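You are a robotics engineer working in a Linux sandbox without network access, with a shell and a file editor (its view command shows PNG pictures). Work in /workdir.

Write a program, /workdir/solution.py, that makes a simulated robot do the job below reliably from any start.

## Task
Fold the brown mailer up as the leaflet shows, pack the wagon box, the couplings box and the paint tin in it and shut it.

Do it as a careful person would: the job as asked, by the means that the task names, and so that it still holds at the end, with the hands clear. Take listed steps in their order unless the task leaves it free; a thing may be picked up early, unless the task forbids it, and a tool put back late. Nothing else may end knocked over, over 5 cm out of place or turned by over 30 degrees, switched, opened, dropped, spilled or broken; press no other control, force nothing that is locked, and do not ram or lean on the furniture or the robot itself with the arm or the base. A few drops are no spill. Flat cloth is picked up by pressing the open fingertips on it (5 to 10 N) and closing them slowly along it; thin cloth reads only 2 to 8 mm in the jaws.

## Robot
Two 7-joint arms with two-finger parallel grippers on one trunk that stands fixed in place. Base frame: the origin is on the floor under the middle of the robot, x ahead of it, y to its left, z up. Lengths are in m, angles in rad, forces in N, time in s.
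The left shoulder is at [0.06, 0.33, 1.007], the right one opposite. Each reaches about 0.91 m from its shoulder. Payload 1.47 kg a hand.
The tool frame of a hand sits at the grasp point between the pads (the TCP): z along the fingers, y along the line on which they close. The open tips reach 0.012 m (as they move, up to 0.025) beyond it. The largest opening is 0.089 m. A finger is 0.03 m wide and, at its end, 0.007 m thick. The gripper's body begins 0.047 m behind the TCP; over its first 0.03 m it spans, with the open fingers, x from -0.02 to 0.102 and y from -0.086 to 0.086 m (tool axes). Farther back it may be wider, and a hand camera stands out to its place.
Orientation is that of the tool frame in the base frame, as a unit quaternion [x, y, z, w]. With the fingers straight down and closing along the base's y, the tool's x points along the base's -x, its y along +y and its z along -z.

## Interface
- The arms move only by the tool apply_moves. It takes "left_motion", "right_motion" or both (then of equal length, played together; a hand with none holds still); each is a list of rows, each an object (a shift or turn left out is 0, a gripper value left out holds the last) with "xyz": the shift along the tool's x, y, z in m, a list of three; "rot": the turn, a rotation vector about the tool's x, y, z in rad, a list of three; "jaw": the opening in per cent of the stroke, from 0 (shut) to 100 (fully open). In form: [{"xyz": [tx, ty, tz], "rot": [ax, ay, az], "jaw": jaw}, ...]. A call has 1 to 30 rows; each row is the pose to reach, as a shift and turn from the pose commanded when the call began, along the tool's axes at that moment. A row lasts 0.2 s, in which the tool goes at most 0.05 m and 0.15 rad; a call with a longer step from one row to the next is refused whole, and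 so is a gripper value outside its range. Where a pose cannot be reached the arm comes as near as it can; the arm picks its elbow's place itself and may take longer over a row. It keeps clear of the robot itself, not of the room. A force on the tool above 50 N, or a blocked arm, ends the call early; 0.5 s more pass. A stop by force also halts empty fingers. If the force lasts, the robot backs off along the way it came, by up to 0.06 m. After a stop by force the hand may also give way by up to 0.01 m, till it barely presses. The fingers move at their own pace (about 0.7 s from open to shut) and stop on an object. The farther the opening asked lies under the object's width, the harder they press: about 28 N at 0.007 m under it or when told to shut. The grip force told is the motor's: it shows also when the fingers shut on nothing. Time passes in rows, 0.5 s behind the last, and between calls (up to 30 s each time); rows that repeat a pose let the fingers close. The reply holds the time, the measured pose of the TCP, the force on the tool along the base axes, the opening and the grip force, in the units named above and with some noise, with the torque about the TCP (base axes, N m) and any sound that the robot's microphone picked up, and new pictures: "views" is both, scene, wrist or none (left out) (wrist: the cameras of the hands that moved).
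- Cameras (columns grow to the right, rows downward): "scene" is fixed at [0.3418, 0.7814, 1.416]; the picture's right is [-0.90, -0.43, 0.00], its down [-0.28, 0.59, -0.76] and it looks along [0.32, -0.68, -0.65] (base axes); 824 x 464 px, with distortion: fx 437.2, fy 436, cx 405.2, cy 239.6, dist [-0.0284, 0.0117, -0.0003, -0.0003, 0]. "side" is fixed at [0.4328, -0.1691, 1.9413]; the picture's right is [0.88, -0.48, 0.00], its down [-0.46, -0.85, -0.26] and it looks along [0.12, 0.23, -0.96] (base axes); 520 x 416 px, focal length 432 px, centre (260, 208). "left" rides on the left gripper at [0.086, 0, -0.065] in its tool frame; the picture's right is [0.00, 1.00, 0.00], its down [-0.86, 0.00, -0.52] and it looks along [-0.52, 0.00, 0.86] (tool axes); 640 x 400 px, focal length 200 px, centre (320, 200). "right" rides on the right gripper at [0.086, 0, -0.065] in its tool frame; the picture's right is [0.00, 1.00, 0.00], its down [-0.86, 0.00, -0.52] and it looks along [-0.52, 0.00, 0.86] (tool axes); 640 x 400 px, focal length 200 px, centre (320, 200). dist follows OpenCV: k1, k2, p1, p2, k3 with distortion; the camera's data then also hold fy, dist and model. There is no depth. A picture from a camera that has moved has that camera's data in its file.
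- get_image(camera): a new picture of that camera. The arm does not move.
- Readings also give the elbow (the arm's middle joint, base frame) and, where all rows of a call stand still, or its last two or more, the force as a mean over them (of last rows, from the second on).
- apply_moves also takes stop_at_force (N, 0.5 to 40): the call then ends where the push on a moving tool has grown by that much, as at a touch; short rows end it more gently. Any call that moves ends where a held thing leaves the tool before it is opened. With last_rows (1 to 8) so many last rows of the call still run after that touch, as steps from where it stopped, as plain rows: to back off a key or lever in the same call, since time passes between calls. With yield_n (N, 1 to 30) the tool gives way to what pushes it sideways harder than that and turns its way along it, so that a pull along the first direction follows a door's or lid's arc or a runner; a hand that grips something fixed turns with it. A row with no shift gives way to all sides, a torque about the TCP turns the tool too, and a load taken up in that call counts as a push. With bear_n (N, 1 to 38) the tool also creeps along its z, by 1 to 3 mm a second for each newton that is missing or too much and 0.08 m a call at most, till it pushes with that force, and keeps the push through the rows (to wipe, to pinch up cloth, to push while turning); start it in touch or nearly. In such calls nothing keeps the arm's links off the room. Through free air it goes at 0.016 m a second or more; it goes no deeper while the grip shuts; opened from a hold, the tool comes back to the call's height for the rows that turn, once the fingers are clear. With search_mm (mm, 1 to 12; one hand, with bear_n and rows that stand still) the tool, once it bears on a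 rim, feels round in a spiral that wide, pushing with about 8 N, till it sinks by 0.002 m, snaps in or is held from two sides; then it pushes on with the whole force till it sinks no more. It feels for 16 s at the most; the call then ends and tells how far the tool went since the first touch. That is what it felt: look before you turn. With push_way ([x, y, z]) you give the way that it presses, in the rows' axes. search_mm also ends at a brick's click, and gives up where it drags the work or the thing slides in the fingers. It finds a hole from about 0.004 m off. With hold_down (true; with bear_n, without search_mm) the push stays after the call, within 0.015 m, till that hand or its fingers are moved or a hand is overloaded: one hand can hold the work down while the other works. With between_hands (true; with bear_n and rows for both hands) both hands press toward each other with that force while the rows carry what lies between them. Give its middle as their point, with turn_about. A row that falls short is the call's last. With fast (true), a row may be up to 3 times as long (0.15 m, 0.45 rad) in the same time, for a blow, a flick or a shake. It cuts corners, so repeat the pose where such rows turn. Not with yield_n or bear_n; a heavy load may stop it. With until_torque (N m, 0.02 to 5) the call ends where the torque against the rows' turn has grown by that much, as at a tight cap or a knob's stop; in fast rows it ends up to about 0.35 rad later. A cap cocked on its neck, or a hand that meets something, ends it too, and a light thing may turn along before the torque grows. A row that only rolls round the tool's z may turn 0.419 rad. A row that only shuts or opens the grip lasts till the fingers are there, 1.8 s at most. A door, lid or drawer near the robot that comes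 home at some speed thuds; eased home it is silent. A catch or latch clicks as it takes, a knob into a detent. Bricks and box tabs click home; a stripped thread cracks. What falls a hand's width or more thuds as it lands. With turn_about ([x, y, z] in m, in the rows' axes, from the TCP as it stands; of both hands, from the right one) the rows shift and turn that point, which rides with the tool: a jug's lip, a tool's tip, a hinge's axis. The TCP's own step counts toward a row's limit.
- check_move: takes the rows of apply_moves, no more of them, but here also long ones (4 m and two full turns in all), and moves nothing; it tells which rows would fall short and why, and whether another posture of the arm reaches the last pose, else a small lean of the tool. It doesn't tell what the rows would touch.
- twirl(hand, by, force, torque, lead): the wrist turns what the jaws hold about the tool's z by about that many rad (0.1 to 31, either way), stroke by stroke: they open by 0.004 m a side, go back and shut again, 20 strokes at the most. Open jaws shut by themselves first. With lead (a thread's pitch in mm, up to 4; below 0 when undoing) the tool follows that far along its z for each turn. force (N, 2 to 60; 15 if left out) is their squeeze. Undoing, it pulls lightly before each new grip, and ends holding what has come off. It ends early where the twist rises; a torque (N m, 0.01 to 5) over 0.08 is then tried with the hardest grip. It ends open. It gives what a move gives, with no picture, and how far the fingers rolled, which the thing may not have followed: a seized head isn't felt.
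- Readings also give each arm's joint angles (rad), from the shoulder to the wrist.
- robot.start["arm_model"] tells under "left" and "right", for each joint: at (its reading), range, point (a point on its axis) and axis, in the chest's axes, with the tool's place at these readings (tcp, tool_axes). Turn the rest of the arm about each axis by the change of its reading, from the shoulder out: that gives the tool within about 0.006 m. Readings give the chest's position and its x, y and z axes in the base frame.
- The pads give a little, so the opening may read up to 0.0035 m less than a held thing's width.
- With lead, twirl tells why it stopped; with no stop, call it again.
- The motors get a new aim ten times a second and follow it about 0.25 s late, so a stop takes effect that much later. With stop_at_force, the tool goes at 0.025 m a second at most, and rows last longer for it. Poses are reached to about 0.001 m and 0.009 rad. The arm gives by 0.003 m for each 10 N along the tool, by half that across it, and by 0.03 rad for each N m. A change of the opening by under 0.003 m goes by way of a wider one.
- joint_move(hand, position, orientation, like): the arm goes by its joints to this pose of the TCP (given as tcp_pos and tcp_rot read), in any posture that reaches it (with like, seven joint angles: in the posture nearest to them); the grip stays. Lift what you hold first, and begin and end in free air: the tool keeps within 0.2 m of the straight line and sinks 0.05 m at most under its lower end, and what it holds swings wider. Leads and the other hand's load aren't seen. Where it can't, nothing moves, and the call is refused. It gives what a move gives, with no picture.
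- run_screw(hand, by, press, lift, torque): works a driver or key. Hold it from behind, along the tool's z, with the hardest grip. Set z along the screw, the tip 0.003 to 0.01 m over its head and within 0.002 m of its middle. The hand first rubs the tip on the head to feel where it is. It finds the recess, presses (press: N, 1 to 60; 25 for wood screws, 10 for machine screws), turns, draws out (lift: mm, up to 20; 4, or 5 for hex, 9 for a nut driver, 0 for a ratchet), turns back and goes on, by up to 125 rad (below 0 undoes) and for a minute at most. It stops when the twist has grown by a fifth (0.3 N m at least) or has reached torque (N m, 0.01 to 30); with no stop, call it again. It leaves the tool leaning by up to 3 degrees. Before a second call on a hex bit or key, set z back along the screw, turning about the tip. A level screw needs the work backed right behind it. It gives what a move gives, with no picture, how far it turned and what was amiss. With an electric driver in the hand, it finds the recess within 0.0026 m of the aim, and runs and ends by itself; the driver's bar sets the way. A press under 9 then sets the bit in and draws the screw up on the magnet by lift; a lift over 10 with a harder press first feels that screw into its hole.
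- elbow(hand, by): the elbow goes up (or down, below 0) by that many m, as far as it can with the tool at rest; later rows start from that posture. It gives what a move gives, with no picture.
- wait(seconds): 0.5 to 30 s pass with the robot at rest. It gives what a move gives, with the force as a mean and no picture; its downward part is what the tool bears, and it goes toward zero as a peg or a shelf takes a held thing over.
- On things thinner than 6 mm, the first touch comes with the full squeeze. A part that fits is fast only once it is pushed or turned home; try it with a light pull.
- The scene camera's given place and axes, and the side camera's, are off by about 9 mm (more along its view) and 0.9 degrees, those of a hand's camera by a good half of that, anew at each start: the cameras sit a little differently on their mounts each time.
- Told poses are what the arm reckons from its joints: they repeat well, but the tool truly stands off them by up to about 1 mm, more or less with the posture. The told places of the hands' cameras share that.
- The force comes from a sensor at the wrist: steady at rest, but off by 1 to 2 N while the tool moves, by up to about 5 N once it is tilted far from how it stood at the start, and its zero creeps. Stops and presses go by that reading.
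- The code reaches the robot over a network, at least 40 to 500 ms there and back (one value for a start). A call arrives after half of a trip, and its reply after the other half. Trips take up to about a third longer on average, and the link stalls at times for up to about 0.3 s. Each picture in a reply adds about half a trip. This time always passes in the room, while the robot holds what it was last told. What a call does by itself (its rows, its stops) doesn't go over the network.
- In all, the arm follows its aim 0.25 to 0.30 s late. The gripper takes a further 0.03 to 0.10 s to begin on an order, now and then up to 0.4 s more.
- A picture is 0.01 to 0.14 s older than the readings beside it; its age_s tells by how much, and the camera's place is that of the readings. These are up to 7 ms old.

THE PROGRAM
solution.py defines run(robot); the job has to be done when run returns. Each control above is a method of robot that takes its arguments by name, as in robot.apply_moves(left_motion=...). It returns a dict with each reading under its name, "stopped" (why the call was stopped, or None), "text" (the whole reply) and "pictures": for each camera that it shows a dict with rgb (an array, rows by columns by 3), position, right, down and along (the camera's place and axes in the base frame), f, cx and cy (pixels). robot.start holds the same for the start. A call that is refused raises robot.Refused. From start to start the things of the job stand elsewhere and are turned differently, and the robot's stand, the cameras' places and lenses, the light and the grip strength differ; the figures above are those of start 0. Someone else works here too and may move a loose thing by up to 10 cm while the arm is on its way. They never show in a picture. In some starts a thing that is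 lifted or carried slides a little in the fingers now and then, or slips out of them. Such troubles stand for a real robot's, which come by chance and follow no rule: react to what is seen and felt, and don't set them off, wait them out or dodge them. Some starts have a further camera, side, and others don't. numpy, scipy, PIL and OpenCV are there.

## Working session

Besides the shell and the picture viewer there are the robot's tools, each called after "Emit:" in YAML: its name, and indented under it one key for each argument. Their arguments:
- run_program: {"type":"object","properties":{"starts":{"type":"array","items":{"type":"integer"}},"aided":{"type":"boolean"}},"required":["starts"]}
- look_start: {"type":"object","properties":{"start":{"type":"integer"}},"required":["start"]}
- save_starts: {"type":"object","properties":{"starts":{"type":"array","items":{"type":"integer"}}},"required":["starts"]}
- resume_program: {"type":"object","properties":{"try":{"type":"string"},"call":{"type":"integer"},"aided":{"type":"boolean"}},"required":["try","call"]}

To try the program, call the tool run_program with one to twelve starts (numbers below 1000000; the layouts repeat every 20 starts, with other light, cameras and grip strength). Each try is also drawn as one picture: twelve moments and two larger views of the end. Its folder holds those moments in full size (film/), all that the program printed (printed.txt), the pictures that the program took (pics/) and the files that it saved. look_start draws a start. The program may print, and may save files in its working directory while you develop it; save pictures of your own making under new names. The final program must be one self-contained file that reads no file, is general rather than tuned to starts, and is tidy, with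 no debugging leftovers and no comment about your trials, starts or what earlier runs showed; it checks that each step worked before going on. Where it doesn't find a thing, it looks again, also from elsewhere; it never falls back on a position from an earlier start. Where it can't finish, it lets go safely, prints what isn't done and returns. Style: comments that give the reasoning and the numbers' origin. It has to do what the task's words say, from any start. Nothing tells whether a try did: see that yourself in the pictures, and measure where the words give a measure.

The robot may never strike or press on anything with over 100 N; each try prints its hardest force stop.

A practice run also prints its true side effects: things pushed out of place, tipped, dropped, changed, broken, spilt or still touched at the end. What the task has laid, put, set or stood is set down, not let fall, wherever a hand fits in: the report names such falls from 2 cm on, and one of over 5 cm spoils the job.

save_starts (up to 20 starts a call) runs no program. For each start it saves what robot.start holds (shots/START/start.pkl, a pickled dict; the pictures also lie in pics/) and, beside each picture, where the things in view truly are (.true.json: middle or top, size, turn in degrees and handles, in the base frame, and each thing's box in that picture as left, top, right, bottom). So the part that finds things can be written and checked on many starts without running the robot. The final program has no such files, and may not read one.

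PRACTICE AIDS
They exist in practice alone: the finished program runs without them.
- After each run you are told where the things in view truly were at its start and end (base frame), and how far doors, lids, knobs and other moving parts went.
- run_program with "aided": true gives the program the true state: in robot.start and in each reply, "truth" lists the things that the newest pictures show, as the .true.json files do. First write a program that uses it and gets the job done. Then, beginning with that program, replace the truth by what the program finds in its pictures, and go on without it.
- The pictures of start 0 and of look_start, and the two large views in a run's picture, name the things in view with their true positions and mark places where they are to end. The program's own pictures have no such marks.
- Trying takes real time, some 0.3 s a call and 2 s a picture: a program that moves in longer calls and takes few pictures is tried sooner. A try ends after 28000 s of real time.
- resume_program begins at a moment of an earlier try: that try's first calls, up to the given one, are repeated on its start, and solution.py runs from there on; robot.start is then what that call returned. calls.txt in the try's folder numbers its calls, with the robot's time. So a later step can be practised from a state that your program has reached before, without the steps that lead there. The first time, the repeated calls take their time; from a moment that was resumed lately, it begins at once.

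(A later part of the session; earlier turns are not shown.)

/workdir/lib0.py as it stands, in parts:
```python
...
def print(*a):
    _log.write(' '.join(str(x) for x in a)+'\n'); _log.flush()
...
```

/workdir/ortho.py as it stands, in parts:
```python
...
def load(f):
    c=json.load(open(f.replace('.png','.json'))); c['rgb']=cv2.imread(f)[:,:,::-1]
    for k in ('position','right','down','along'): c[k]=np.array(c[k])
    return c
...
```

Emit:
resume_program:
  try: "runs/024_start4"
  call: 18
  aided: true

```text
start 4: the program ran to its end; ended at 148 s after 23 calls; force stops 0; side effects: mailer is still touched; picture: runs/027_start4/film.png
truly, at the start (base frame, m): brown mailer middle [0.45, 0.115, 0.741], turned -64.0 degrees; wagon box middle [0.698, -0.181, 0.761], turned -59.0 degrees; brown mailer inside top [0.453, 0.116, 0.743], turned -64.0 degrees; couplings box middle [0.632, -0.226, 0.756], turned -70.0 degrees; paint tin middle [0.556, -0.243, 0.761], turned -63.0 degrees; brown mailer left outer wall middle [0.395, 0.226, 0.741], turned to -0.0 degrees (shut 90.0, open 0.0); brown mailer left back ear middle [0.476, 0.255, 0.741], turned to 0.0 degrees (shut 90.0, open 0.0); brown mailer left wall top middle [0.381, 0.257, 0.741], turned to 0.0 degrees (shut 90.0, open 0.0); brown mailer back wall middle [0.528, 0.153, 0.741], turned to -0.0 degrees (shut 90.0, open 0.0); brown mailer left front ear middle [0.322, 0.181, 0.741], turned to -0.0 degrees (shut 90.0, open 0.0); brown mailer front wall middle [0.372, 0.077, 0.741], turned to 0.0 degrees (shut 90.0, open 0.0); brown mailer left inner wall middle [0.366, 0.287, 0.741], turned to 0.0 degrees (shut 90.0, open 0.0); brown mailer left lid wing middle [0.56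, 0.284, 0.741], turned to 0.0 degrees (shut 90.0, open 0.0); brown mailer lid middle [0.605, 0.19, 0.741], turned to -0.0 degrees (shut 90.0, open 0.0); brown mailer right outer wall middle [0.504, 0.003, 0.741], turned to -0.0 degrees (shut 90.0, open 0.0); brown mailer right back ear middle [0.577, 0.049, 0.741], turned to 0.0 degrees (shut 90.0, open 0.0)
truly, at the end (base frame, m): brown mailer middle [0.461, 0.115, 0.741], turned -63.0 degrees; wagon box middle [0.698, -0.181, 0.761], turned -59.0 degrees; brown mailer inside top [0.464, 0.116, 0.743], turned -63.0 degrees; couplings box middle [0.632, -0.226, 0.756], turned -70.0 degrees; paint tin middle [0.556, -0.243, 0.761], turned -63.0 degrees; brown mailer front wall middle [0.411, 0.089, 0.772], turned to 91.5 degrees (shut 90.0, open 0.0); brown mailer back wall middle [0.538, 0.154, 0.742], turned to 0.0 degrees (shut 90.0, open 0.0); brown mailer right front ear middle [0.452, -0.016, 0.771], turned to -28.5 degrees (shut 90.0, open 0.0); brown mailer left outer wall middle [0.404, 0.225, 0.742], turned to 0.1 degrees (shut 90.0, open 0.0); brown mailer left back ear middle [0.484, 0.256, 0.742], turned to 0.0 degrees (shut 90.0, open 0.0); brown mailer left front ear middle [0.349, 0.183, 0.771], turned to -28.5 degrees (shut 90.0, open 0.0); brown mailer left wall top middle [0.389, 0.255, 0.742], turned to -0.0 degrees (shut 90.0, open 0.0); brown mailer right outer wall middle [0.517, 0.004, 0.742], turned to 0.0 degrees (shut 90.0, open 0.0); brown mailer right back ear middle [0.589, 0.052, 0.742], turned to 0.1 degrees (shut 90.0, open 0.0); brown mailer lid middle [0.614, 0.193, 0.742], turned to -0.1 degrees (shut 90.0, open 0.0); brown mailer right wall top middle [0.533, -0.026, 0.742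], turned to -0.0 degrees (shut 90.0, open 0.0)
truly, parts that move: brown mailer left outer wall turns from 90 (shut) to 0 (open) degrees: -0 at the start, -0 to 0.4 on the way, 0.1 at the end; brown mailer left back ear turns from 90 (shut) to 0 (open) degrees: 0 at the start, 0 to 0 on the way, 0 at the end; brown mailer left wall top turns from 90 (shut) to 0 (open) degrees: 0 at the start, 0 to 0 on the way, -0 at the end; brown mailer back wall turns from 90 (shut) to 0 (open) degrees: -0 at the start, -0 to 0.2 on the way, 0 at the end; brown mailer left front ear turns from 90 (shut) to 0 (open) degrees: -0 at the start, -52.2 to -0 on the way, -28.5 at the end; brown mailer front wall turns from 90 (shut) to 0 (open) degrees: 0 at the start, 0 to 153 on the way, 91.5 at the end; brown mailer left inner wall turns from 90 (shut) to 0 (open) degrees: 0 at the start, 0 to 0 on the way, -0 at the end; brown mailer left lid wing turns from 90 (shut) to 0 (open) degrees: 0 at the start, 0 to 0 on the way, 0 at the end
```

```bash
cd /workdir; ./lg
```

```text
runs/027_start4
in t 43.1 F [-0.2 0. ] fw=34.9 low=0.4 M[0. 0. 1.] -63.0 0 
90 t 45.9 F [-2.6 0. ] fw=89.1 low=0.4 M[0. 0. 1.] -63.0 0 
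 rel t 48.1 F [-6.3 7.4] fw=38.7 low=0.4 M[-0. -1. 1.] -63.0 0 
90 t 50.5 F [-2.7 -1.3] fw=89.3 low=0.4 M[-0. -1. 1.] -63.0 0 
 held t 71.5 F [-2. -1.3] fw=89.8 low=0.4 M[-0. -1. 1.] -63.0 0 
 rel t 73.7 F [-6.5 7.9] fw=39.2 low=0.4 M[-0. -1. 1.] -63.0 0 
120 t 76.9 F [-2.4 1.4] fw=118.7 low=0.4 M[-0. -1. 1.] -63.0 0 
 rel t 79.5 F [0.4 1.5] fw=56.1 low=0.4 M[-0. -1. 1.] -63.0 0 
140 t 83.0 F [-5.1 4.9] fw=137.7 lfe=-4.8 rfe=-4.8 M[0. -1. 1.] -63.0 0 
 rel t 85.6 F [0.8 0.3] fw=69.5 lfe=-1.0 rfe=-1.0 M[0. -1. 1.] -63.0 0 
155 t 88.8 F [-15.1 16.3] fw=146.9 lfe=-24.9 rfe=-24.9 M[0. 0. 1.] -63.0 0 
 rel t 91.5 F [0.7 0.7] fw=81.2 lfe=-11.8 rfe=-11.8 M[0. 0. 1.] -63.0 0 
155 t 94.3 F [-12. 13.9] fw=148.2 lfe=-29.9 rfe=-29.9 M[0. 0. 1.] -63.0 0 
 held t 115.2 F [-6. 6.6] fw=153.0 lfe=-52.2 rfe=-52.2 M[0. 0. 1.] -63.0 0 
 rel t 117.8 F [1.3 0.8] fw=91.5 lfe=-28.5 rfe=-28.5 M[0. 0. 1.] -63.0 0 
30s t=148 | fw=91.5 lfe=-28.5 rfe=-28.5 M[0. 0. 1.] -63.0 0 | 
```

```bash
cd /workdir; for r in 020 021 022 024 026 027; do d=$(ls -d runs/${r}_*); echo $d; stat -c '%n %y %w' $d $d/solution.py $d/log.txt $d/film.png | cut -c1-120; done; stat -c '%n %y' solution.py; cat runs/027_start4/printed.txt | head
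```

```text
runs/020_start4
runs/020_start4 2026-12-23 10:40:02.402454495 +0000 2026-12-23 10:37:17.054447521 +0000
runs/020_start4/solution.py 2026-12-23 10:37:17.057548686 +0000 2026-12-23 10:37:17.054447521 +0000
runs/020_start4/log.txt 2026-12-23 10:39:30.318454101 +0000 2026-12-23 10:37:17.898447557 +0000
runs/020_start4/film.png 1970-01-01 00:00:00.000000000 +0000 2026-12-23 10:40:02.386454495 +0000
runs/021_start4
runs/021_start4 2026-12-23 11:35:18.077203048 +0000 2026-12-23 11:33:14.077197818 +0000
runs/021_start4/solution.py 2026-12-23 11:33:14.089396642 +0000 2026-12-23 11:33:14.085197818 +0000
runs/021_start4/log.txt 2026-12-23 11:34:53.593202015 +0000 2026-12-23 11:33:15.185197865 +0000
runs/021_start4/film.png 1970-01-01 00:00:00.000000000 +0000 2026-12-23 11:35:18.065203048 +0000
runs/022_start4
runs/022_start4 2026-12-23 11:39:15.105213046 +0000 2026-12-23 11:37:03.249207484 +0000
runs/022_start4/solution.py 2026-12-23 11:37:03.255902564 +0000 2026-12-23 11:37:03.253207484 +0000
runs/022_start4/log.txt 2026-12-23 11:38:50.349212001 +0000 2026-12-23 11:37:04.341207530 +0000
runs/022_start4/film.png 1970-01-01 00:00:00.000000000 +0000 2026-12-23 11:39:15.089213045 +0000
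runs/024_start4
runs/024_start4 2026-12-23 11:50:08.285240596 +0000 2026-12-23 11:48:36.973236744 +0000
runs/024_start4/solution.py 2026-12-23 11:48:36.989584461 +0000 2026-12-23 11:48:36.985236745 +0000
runs/024_start4/log.txt 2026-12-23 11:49:43.873704340 +0000 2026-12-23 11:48:38.253236798 +0000
runs/024_start4/film.png 1970-01-01 00:00:00.000000000 +0000 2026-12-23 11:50:08.273240595 +0000
runs/026_start4
runs/026_start4 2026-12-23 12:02:48.973272680 +0000 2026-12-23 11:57:25.801259049 +0000
runs/026_start4/solution.py 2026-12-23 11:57:25.808839642 +0000 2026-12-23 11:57:25.805259049 +0000
runs/026_start4/log.txt 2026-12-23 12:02:15.632461699 +0000 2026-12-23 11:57:26.625259084 +0000
runs/026_start4/film.png 1970-01-01 00:00:00.000000000 +0000 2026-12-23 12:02:48.961272680 +0000
runs/027_start4
runs/027_start4 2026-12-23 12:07:51.657285447 +0000 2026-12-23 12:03:43.417274976 +0000
runs/027_start4/solution.py 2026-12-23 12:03:43.422915922 +0000 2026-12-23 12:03:43.421274977 +0000
runs/027_start4/log.txt 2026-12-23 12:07:18.587576360 +0000 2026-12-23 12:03:44.197275009 +0000
runs/027_start4/film.png 1970-01-01 00:00:00.000000000 +0000 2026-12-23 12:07:51.645285446 +0000
solution.py 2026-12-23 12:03:24.788257064 +0000
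```

```bash
cd /workdir
cat > kin.py <<'E'
import numpy as np, pickle
from scipy.spatial.transform import Rotation as Rot
from scipy.spatial import cKDTree
import cv2
np.set_printoptions(precision=1,suppress=True,linewidth=200)
S0=pickle.load(open('/workdir/shots/4/start.pkl','rb'))
U,V,W=np.eye(3)
def unit(v): v=np.asarray(v,float); return v/np.linalg.norm(v)
def rot(axis,deg): return Rot.from_rotvec(unit(axis)*np.radians(deg)).as_matrix()
def axes(z,x):
    z=unit(z); x=np.asarray(x,float); x=unit(x-z*(x@z)); return np.stack([x,np.cross(z,x),z],1)
def tip_len(w): return 59.1+np.sqrt(55**2-(w/2-9)**2)+61-150
def rod(a,t):
    K=np.array([[0,-a[2],a[1]],[a[2],0,-a[0]],[-a[1],a[0],0]]); return np.eye(3)+np.sin(t)*K+(1-np.cos(t))*K@K
class Arm:
    def __init__(s,h):
        m=S0['arm_model'][h]; s.h=h; s.q0=np.array(m['at']); s.lim=np.array(m['range'])
        s.P=np.array(m['point'])*1000+[0,0,1007]; s.A=np.array([unit(a) for a in m['axis']])
        s.p=np.array(m['tcp'])*1000+[0,0,1007]; s.R=Rot.from_matrix(np.array(m['tool_axes']).T).as_matrix()
    def fk(s,q):
        R=np.eye(3); t=np.zeros(3); P=[];A=[]
        for i in range(7):
            p=R@s.P[i]+t; a=R@s.A[i]; P.append(p); A.append(a)
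            Q=rod(a,q[i]-s.q0[i]); R=Q@R; t=Q@(t-p)+p
        return R@s.p+t,R@s.R,np.array(P),np.array(A)
    def ik(s,p,R,q,n=40,pull=0.0):
        q=np.array(q,float)
        for it in range(n):
            x,Q,P,A=s.fk(q)
            e=np.r_[(p-x)/300,Rot.from_matrix(R@Q.T).as_rotvec()]
            J=np.vstack([np.cross(A,x-P).T/300,A.T])
            Ji=J.T@np.linalg.inv(J@J.T+1e-3*np.eye(6))
            g=np.zeros(7); g[2]=-q[2]*pull
            d=Ji@e+(np.eye(7)-Ji@J)@g
            q=q+d*min(1,0.3/(abs(d).max()+1e-9)); q[:6]=np.clip(q[:6],s.lim[:6,0],s.lim[:6,1])
            if abs(e).max()<1e-4 and (it>8 or not pull): break
        x,Q,P,A=s.fk(q)
        return q,np.linalg.norm(p-x)+300*np.linalg.norm(Rot.from_matrix(R@Q.T).as_rotvec())
ARM={h:Arm(h) for h in ('left','right')}
def solve(h,p,R):
    a=ARM[h]; sg=1 if h=='right' else -1
    d=p-R[:,2]*250-a.P[0]
    q=np.array([sg*np.arctan2(d[1],d[0]),0,0,1.6,0,1.3,0.]); q[3]=a.q0[3]
    q,e=a.ik(p,R,q,80,0.3); q[6]=(q[6]+np.pi)%(2*np.pi)-np.pi
    return q,e
# ---- card
def outline():
    def arc(c,r,a0,a1): return [(c[0]+r*np.cos(a),c[1]+r*np.sin(a)) for a in np.radians(np.linspace(a0,a1,5))]
    P={}
    rect=lambda u0,u1,v0,v1:[(u0,v0),(u1,v0),(u1,v1),(u0,v1)]
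    P['base']=(None,None,None,rect(-93.2,93.2,-56.5,56.5))
    P['fw']=('base',(0,-56.5),-U,rect(-90,90,-117.5,-56.5))
    P['bw']=('base',(0,56.5),U,rect(-90,90,56.5,117.5))
    P['l']=('bw',(0,117.5),U,rect(-82,82,117.5,227.1))
    P['tf']=('l',(0,227.1),U,[(-78.5,227.1),(78.5,227.1)]+arc((56.5,260),22,0,90)+arc((-56.5,260),22,90,180))
    for n,s in (('r',1),('l',-1)):
        m=lambda pts,t=1:[(s*u,t*v) for u,v in pts]
        ear=[(90,59.5),(139,59.5),(143,63),(143,102),(117,116),(90,116)]
        P[n+'fe']=('fw',(s*90,0),-s*V,m(ear,-1)); P[n+'be']=('bw',(s*90,0),-s*V,m(ear))
        P[n+'ow']=('base',(s*93.2,0),-s*V,m(rect(93.2,154.2,-58,58)))
        P[n+'wt']=(n+'ow',(s*154.2,0),-s*V,m(rect(154.2,161.3,-54,54)))
        P[n+'iw']=(n+'wt',(s*161.3,0),-s*V,m([(161.3,-54),(221,-51.5),(221,51.5),(161.3,54)]))
        P[n+'lw']=('l',(s*82,0),-s*V,m([(82,121),(100,126),(115,141),(134.5,168),(134.5,204),(82,221)]))
    return P
PANELS=outline()
def card(ang):
    T={}
    for n,(par,piv,ax,pts) in PANELS.items():
        if par is None: T[n]=(np.eye(3),np.zeros(3)); continue
        R,t=T[par]; Q=rot(ax,ang.get(n,0)); c=np.array([*piv,1.5]); T[n]=(R@Q,R@(c-Q@c)+t)
    return T
def panel_pts(n,T): R,t=T[n]; return np.c_[np.array(PANELS[n][3]),np.full(len(PANELS[n][3]),1.5)]@R.T+t
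def dist_panel(X,n,T):
    R,t=T[n]; L=(X-t)@R; poly=np.array(PANELS[n][3],float)
    a=poly; b=np.roll(poly,-1,0); e=b-a
    d=L[:,None,:2]-a; k=np.clip((d*e).sum(-1)/(e*e).sum(-1),0,1)
    dd=np.linalg.norm(d-k[...,None]*e,axis=-1).min(1)
    cr=e[:,0]*d[...,1]-e[:,1]*d[...,0]; ins=(cr>=0).all(1)|(cr<=0).all(1)
    dd[ins]=0
    return np.hypot(dd,np.maximum(abs(L[:,2]-1.5)-1.5,0))
# ---- hand: convex parts in the tool frame (mm, TCP origin)
def hand_parts(w):
    t=tip_len(w); parts={}
    for s,n in ((1,'f+'),(-1,'f-')):
        y=w/2
        parts[n]=[(x,s*(y+a),t+b) for x in (-15,15) for a,b in ((0,0),(5.5,0),(10,-30),(14,-42),(0,-42))]
        parts['k'+n[1]]=[(x,s*a,b) for x in (-15,15) for a,b in ((y,t-42),(y+14,t-40),(y+35,t-57),(y+38,t-68),(45,-95),(12,-90))]
    parts['palm']=[(x*a,y*b,z) for x in (-1,1) for y in (-1,1) for a,b,z in ((20,35,-47),(25,50,-62),(30,52,-90))]
    cyl=lambda r,z:[(r*np.cos(a),r*np.sin(a),z) for a in np.arange(12)*np.pi/6]
    parts['body']=[(x*30,y*52,-90) for x in (-1,1) for y in (-1,1)]+cyl(38,-125)+cyl(38,-150)
    parts['wrist']=cyl(42,-150)+cyl(46,-285)
    parts['box']=[(x,y,z) for x in (-60,-28) for y in (-22,22) for z in (-128,-85)]
    parts['cam']=[(x,y,z) for x in (70,102) for y in (-22,22) for z in (-82,-50)]
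    parts['arm']=[(x,y,z) for y in (-8,8) for x,z in ((75,-78),(88,-78),(30,-135),(30,-150))]
    return {k:np.array(v,float) for k,v in parts.items()}
from scipy.spatial import ConvexHull
from functools import lru_cache
@lru_cache(None)
def hand_cloud(w):
    out={}
    for k,v in hand_parts(w).items():
        pts=[]
        for tri in ConvexHull(v).simplices:
            a,b,c=v[tri]; n=int(max(np.linalg.norm(a-b),np.linalg.norm(a-c),np.linalg.norm(b-c))/(3 if k[0]=='f' else 6))+1
            i,j=np.meshgrid(np.arange(n+1),np.arange(n+1)); m=i+j<=n
            pts.append(a+np.outer(i[m],b-a)/n+np.outer(j[m],c-a)/n)
        p=np.vstack(pts); _,ix=np.unique(np.round(p/(2 if k[0]=='f' else 4)),axis=0,return_index=True); out[k]=np.vstack([p[ix],v])
    return out
def cloud(pose):
    p,R,w=pose; return {k:v@R.T+p for k,v in hand_cloud(int(round(w))).items()}
def report(tag,ang,L=None,Rr=None,places=((380,170,-90),),near=8):
    T=card(ang); out=[]; C={}
    for h,pose in (('left',L),('right',Rr)):
        if pose is None: continue
        c=C[h]=cloud(pose); s=h[0].upper()+':'
        for k,X in c.items():
            if X[:,2].min()<near and k[0]!='f': s+=f' {k}/table {X[:,2].min():.0f}'
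            for n in PANELS:
                d=dist_panel(X,n,T).min()
                if d<near and not(n=='base' and k[0]=='f'): s+=f' {k}/{n} {d:.0f}'
        for x,y,yaw in places:
            A=rot(W,yaw); q,e=solve(h,A@pose[0]+[x,y,740],A@pose[1])
            s+=f' [j7 {q[6]:.1f} j6 {q[5]:.1f} j5 {q[4]:.1f} j4 {q[3]:.1f}'+(f' MISS {e:.0f}' if e>1 else '')+']'
        out.append(s)
    if len(C)==2:
        best=min((cKDTree(a).query(b)[0].min(),ka,kb) for ka,a in C['left'].items() for kb,b in C['right'].items() if np.linalg.norm(a.mean(0)-b.mean(0))<220) if np.linalg.norm(L[0]-Rr[0])<200 else (99,'','')
        out.append(f'hands {best[0]:.0f} {best[1]}/{best[2]}')
    print(tag,*out,sep='\n    ')
def draw(frames,name='pics/t.png',S=1.25):
    rows=[]
    for tag,ang,L,Rr in frames:
        T=card(ang); tiles=[]
        for (a,b,d,o) in ((U,V,W,(270,300)),(U,W,-V,(270,340)),(V,W,U,(240,340))):
            im=np.full((int(480/S),int(540/S),3),255,np.uint8); items=[]
            pr=lambda X:np.int32(np.c_[o[0]+X@a,o[1]-X@b]/S*16)
            for n in PANELS: X=panel_pts(n,T); items.append((X.mean(0)@d,pr(X),(60,120,190)))
            for pose,col in ((L,(0,160,0)),(Rr,(220,0,0))):
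                if pose is None: continue
                for k,v in hand_parts(pose[2]).items():
                    X=v@pose[1].T+pose[0]; items.append((X.mean(0)@d,cv2.convexHull(pr(X))[:,0],col))
            for _,p,col in items: cv2.polylines(im,[p],True,col,1,cv2.LINE_AA,4)
            cv2.putText(im,str(tag),(3,14),0,0.5,(0,0,0)); tiles.append(im)
        rows.append(np.hstack(tiles))
    cv2.imwrite(name,np.vstack(rows))
def tipat(p,R,w=0,side=0):
    return np.asarray(p,float)-R@[0,side*w/2,tip_len(w)],R,w
if __name__=='__main__':
    for h in ARM:
        a=ARM[h]; print(a.fk(a.q0)[0],solve(h,a.p,a.R),a.q0)
    d=pickle.load(open('/workdir/shots/0/start.pkl','rb'))
    for h in ARM: print(ARM[h].fk(d[h+'_joint angles'])[0],d[h+'_tcp_pos'])
E
python3 kin.py
```

```text
[ 429.1  174.7 1017.9] (array([ 0.5, -0.3, -0.1,  2.2, -0. ,  1.2, -2.7]), np.float64(0.01800696594173673)) [ 0.7 -0.3 -0.3  2.2 -0.1  1.2 -2.7]
[ 396.  -240.5 1082.6] (array([ 0.4, -0.4, -0.1,  2.1, -0.1,  1.4, -2.8]), np.float64(0.03809664218237968)) [ 1.3 -0.7 -0.7  2.1 -0.4  1.6 -2.4]
[ 426.4  180.3 1079.5] [0.4262, 0.1803, 1.0793]
[ 463.1 -652.2 1045.6] [0.4631, -0.6522, 1.0464]
```

View /workdir/runs/027_start4/film.png

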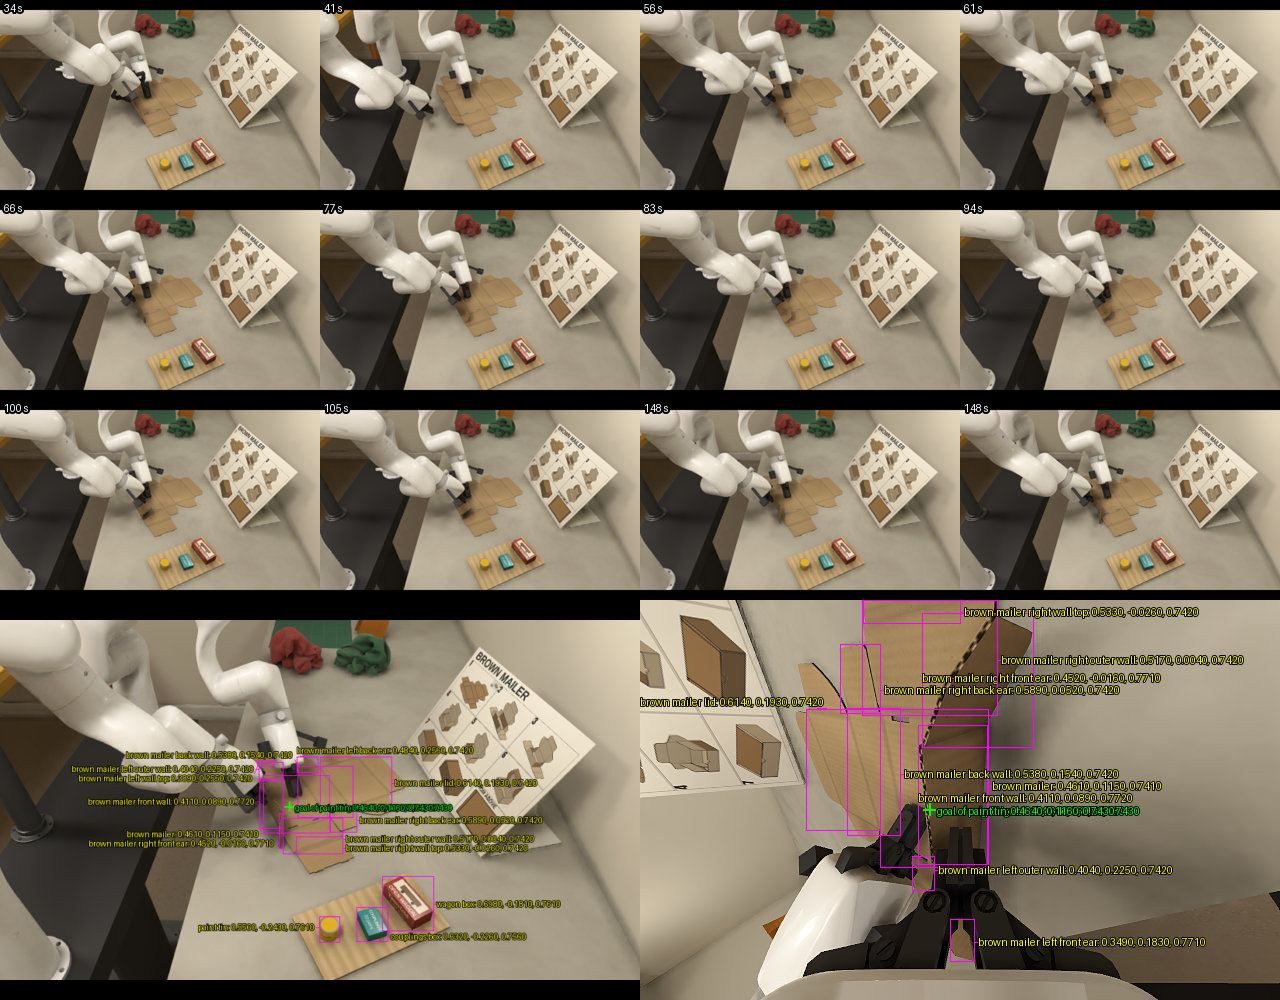

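```bash
cd /workdir; ls; cat lib0.py
```

```text
exp.py
geom_avg.py
kin.py
layout.py
lg
lib0.py
ortho.py
pics
runs
shots
show_truth.py
solution.py
start0
import numpy as np, json, time
from scipy.spatial.transform import Rotation as Rot
np.set_printoptions(precision=1,suppress=True,linewidth=200)
def unit(v):
    v=np.asarray(v,float); return v/np.linalg.norm(v)
def axes(z,x):
    z=unit(z); x=np.asarray(x,float); x=unit(x-z*(x@z)); return np.stack([x,np.cross(z,x),z],1)
def rot(axis,deg): return Rot.from_rotvec(unit(axis)*np.radians(deg)).as_matrix()
def tip_len(w): return 59.1+np.sqrt(55**2-(w/2-9)**2)+61-150
U,V,W=np.eye(3)
class Rig:
    """poses in mailer frame, mm"""
    def __init__(s,robot):
        s.r=robot; s.o=robot.start; s.cmd={}; s.jaw={}
        for h in ('left','right'):
            s.cmd[h]=s.meas_base(h); s.jaw[h]=100 if s.o[h+'_gripper_width']>0.085 else s.o[h+'_gripper_width']/0.00089
        s.c=np.zeros(3); s.A=np.eye(3); s.T={}
        s.note(s.o)
    def note(s,o):
        for t in o.get('truth',[]) or []: s.T[t['name'].replace('brown mailer ','')]=t
    def frame_truth(s):
        t=s.T['brown mailer']; s.c=np.array([t['centre'][0],t['centre'][1],0.74]); s.A=rot(W,t['yaw'])
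    def angles(s):
        return ' '.join(f"{''.join(w[0] for w in t['name'].split()[2:])}={t['now']:.1f}" for t in sorted(s.o.get('truth',[]),key=lambda t:t['name']) if 'now' in t)+' '+' '.join(f"M{np.round(s.A.T@(np.array(t['centre'])-s.c)*1000)} {t['yaw']} {t['tilt']}" for t in s.o.get('truth',[]) if t['name']=='brown mailer')
    def meas_base(s,h):
        return np.array(s.o[h+'_tcp_pos']),Rot.from_quat(s.o[h+'_tcp_rot']).as_matrix()
    def local(s,pose): return s.A.T@(pose[0]-s.c)*1000,s.A.T@pose[1]
    def meas(s,h): return s.local(s.meas_base(h))
    def at(s,h): return s.local(s.cmd[h])
    def force(s,h): return s.A.T@np.array(s.o[h+'_force'])
    def sync(s,h): s.cmd[h]=s.meas_base(h)
    def dense(s,h,way,step,turn):
        p,R=s.at(h); j=s.jaw[h]; out=[]
        for w in way:
            q=np.asarray(w[0],float); Q=w[1]; k=w[2] if len(w)>2 and w[2] is not None else j
            rv=Rot.from_matrix(Q@R.T).as_rotvec()
            n=max(1,int(np.ceil(max(np.linalg.norm(q-p)/step,np.linalg.norm(rv)/turn)-1e-6)))
            for i in range(1,n+1): out.append((p+(q-p)*i/n,Rot.from_rotvec(rv*i/n).as_matrix()@R,j+(k-j)*i/n))
            p,R,j=q,Q,k
        return out
    def go(s,left=None,right=None,step=40,turn=0.14,**kw):
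        rows={h:s.dense(h,w,step,turn) for h,w in (('left',left),('right',right)) if w}
        n=max(len(r) for r in rows.values())
        for r in rows.values(): r+= [r[-1]]*(n-len(r))
        for a in range(0,n,30):
            args={}
            for h,r in rows.items():
                p,R=s.at(h)
                args[h+'_motion']=[dict(xyz=list(R.T@(q-p)/1000),rot=list(Rot.from_matrix(R.T@Q).as_rotvec()),jaw=float(np.clip(j,0,100))) for q,Q,j in r[a:a+30]]
            s.o=s.r.apply_moves(**args,**kw); s.note(s.o)
            for h,r in rows.items():
                q,Q,j=r[a:a+30][-1]; s.cmd[h]=(s.c+s.A@q/1000,s.A@Q); s.jaw[h]=j
            if s.o['stopped']:
                for h in rows: s.sync(h)
                break
        return s.o
    def look(s,cam):
        o=s.r.get_image(camera=cam); s.note(o); s.o={**s.o,**o}; return o
    def wait(s,t):
        s.o=s.r.wait(seconds=t); s.note(s.o)
    def say(s,tag,hands=('left','right')):
        print(f"{tag} t={s.o['time']:.0f}",*[f"{h[0].upper()} p{s.meas(h)[0]} e{s.meas(h)[0]-s.at(h)[0]} F{s.force(h)} w{s.o[h+'_gripper_width']*1000:.1f}" for h in hands],'|',s.angles(),'|',s.o['stopped'] or '')
def tipat(p,R,off=(0,0,0),w=0):
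    """TCP pose with the point off (tool axes, z from the tip) at p"""
    return np.asarray(p,float)-R@(np.array(off,float)+[0,0,tip_len(w)]),R,w/0.89
_log=open('log.txt','w')
def print(*a):
    _log.write(' '.join(str(x) for x in a)+'\n'); _log.flush()
def hold(g,h,n=12):
    p,R=g.at(h)
    g.go(**{h:[(p,R)]*6},bear_n=n,hold_down=True,push_way=list(R.T@-W)); g.sync(h)
def check(g,h,way,step=40,turn=0.14):
    p,R=g.at(h); r=g.dense(h,way,step,turn)[:30]
    return g.r.check_move(**{h+'_motion':[dict(xyz=list(R.T@(q-p)/1000),rot=list(Rot.from_matrix(R.T@Q).as_rotvec()),jaw=float(np.clip(j,0,100))) for q,Q,j in r]})
DOWN=np.diag([1.,-1,-1])
def split(R):
    z=R[:,2]; ax=np.cross(-W,z); n=np.linalg.norm(ax)
    lean=ax/n*np.arctan2(n,-z[2]) if n>1e-9 else np.zeros(3)
    x=Rot.from_rotvec(-lean).apply(R[:,0])
    return lean,np.arctan2(x[1],x[0])
def join(lean,psi): return Rot.from_rotvec(lean).as_matrix()@rot(W,np.degrees(psi))@DOWN
def swing(g,h,pose,start=None):
    """way points to pose, rolling so that the camera never points at the own shoulder"""
    p,R=start or g.at(h); q,Q=pose[:2]
    sh=g.A.T@(np.array([0.06,0.33 if h=='left' else -0.33,1.0])-g.c)*1000
    def unwrapped(p,R):
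        lean,psi=split(R); d=p-R[:,2]*200-sh; out=np.arctan2(d[1],d[0])
        return lean,out+(psi-out+np.pi)%(2*np.pi)-np.pi
    l0,a0=unwrapped(p,R); l1,a1=unwrapped(q,Q)
    if start is None:
        # the wrist's own reading tells on which side of the dead zone it stands
        j=g.o[h+'_joint angles'][6]*(1 if h=='left' else -1); d=p-R[:,2]*200-sh; out=np.arctan2(d[1],d[0])
        a0+=2*np.pi*np.round((out+j-a0)/(2*np.pi))
    n=int(abs(a1-a0)/0.5)+2
    return [(p+(q-p)*t,join(l0+(l1-l0)*t,a0+(a1-a0)*t))+tuple(pose[2:]) for t in np.arange(1,n+1)/n]
def pad(p,R,w,side=1):
    return tipat(p,R,(0,side*(w/2+0.3),0),w)
def joints(g):
    print('  J',*[np.round(g.o[h+'_joint angles'],1) for h in ('left','right')])
```

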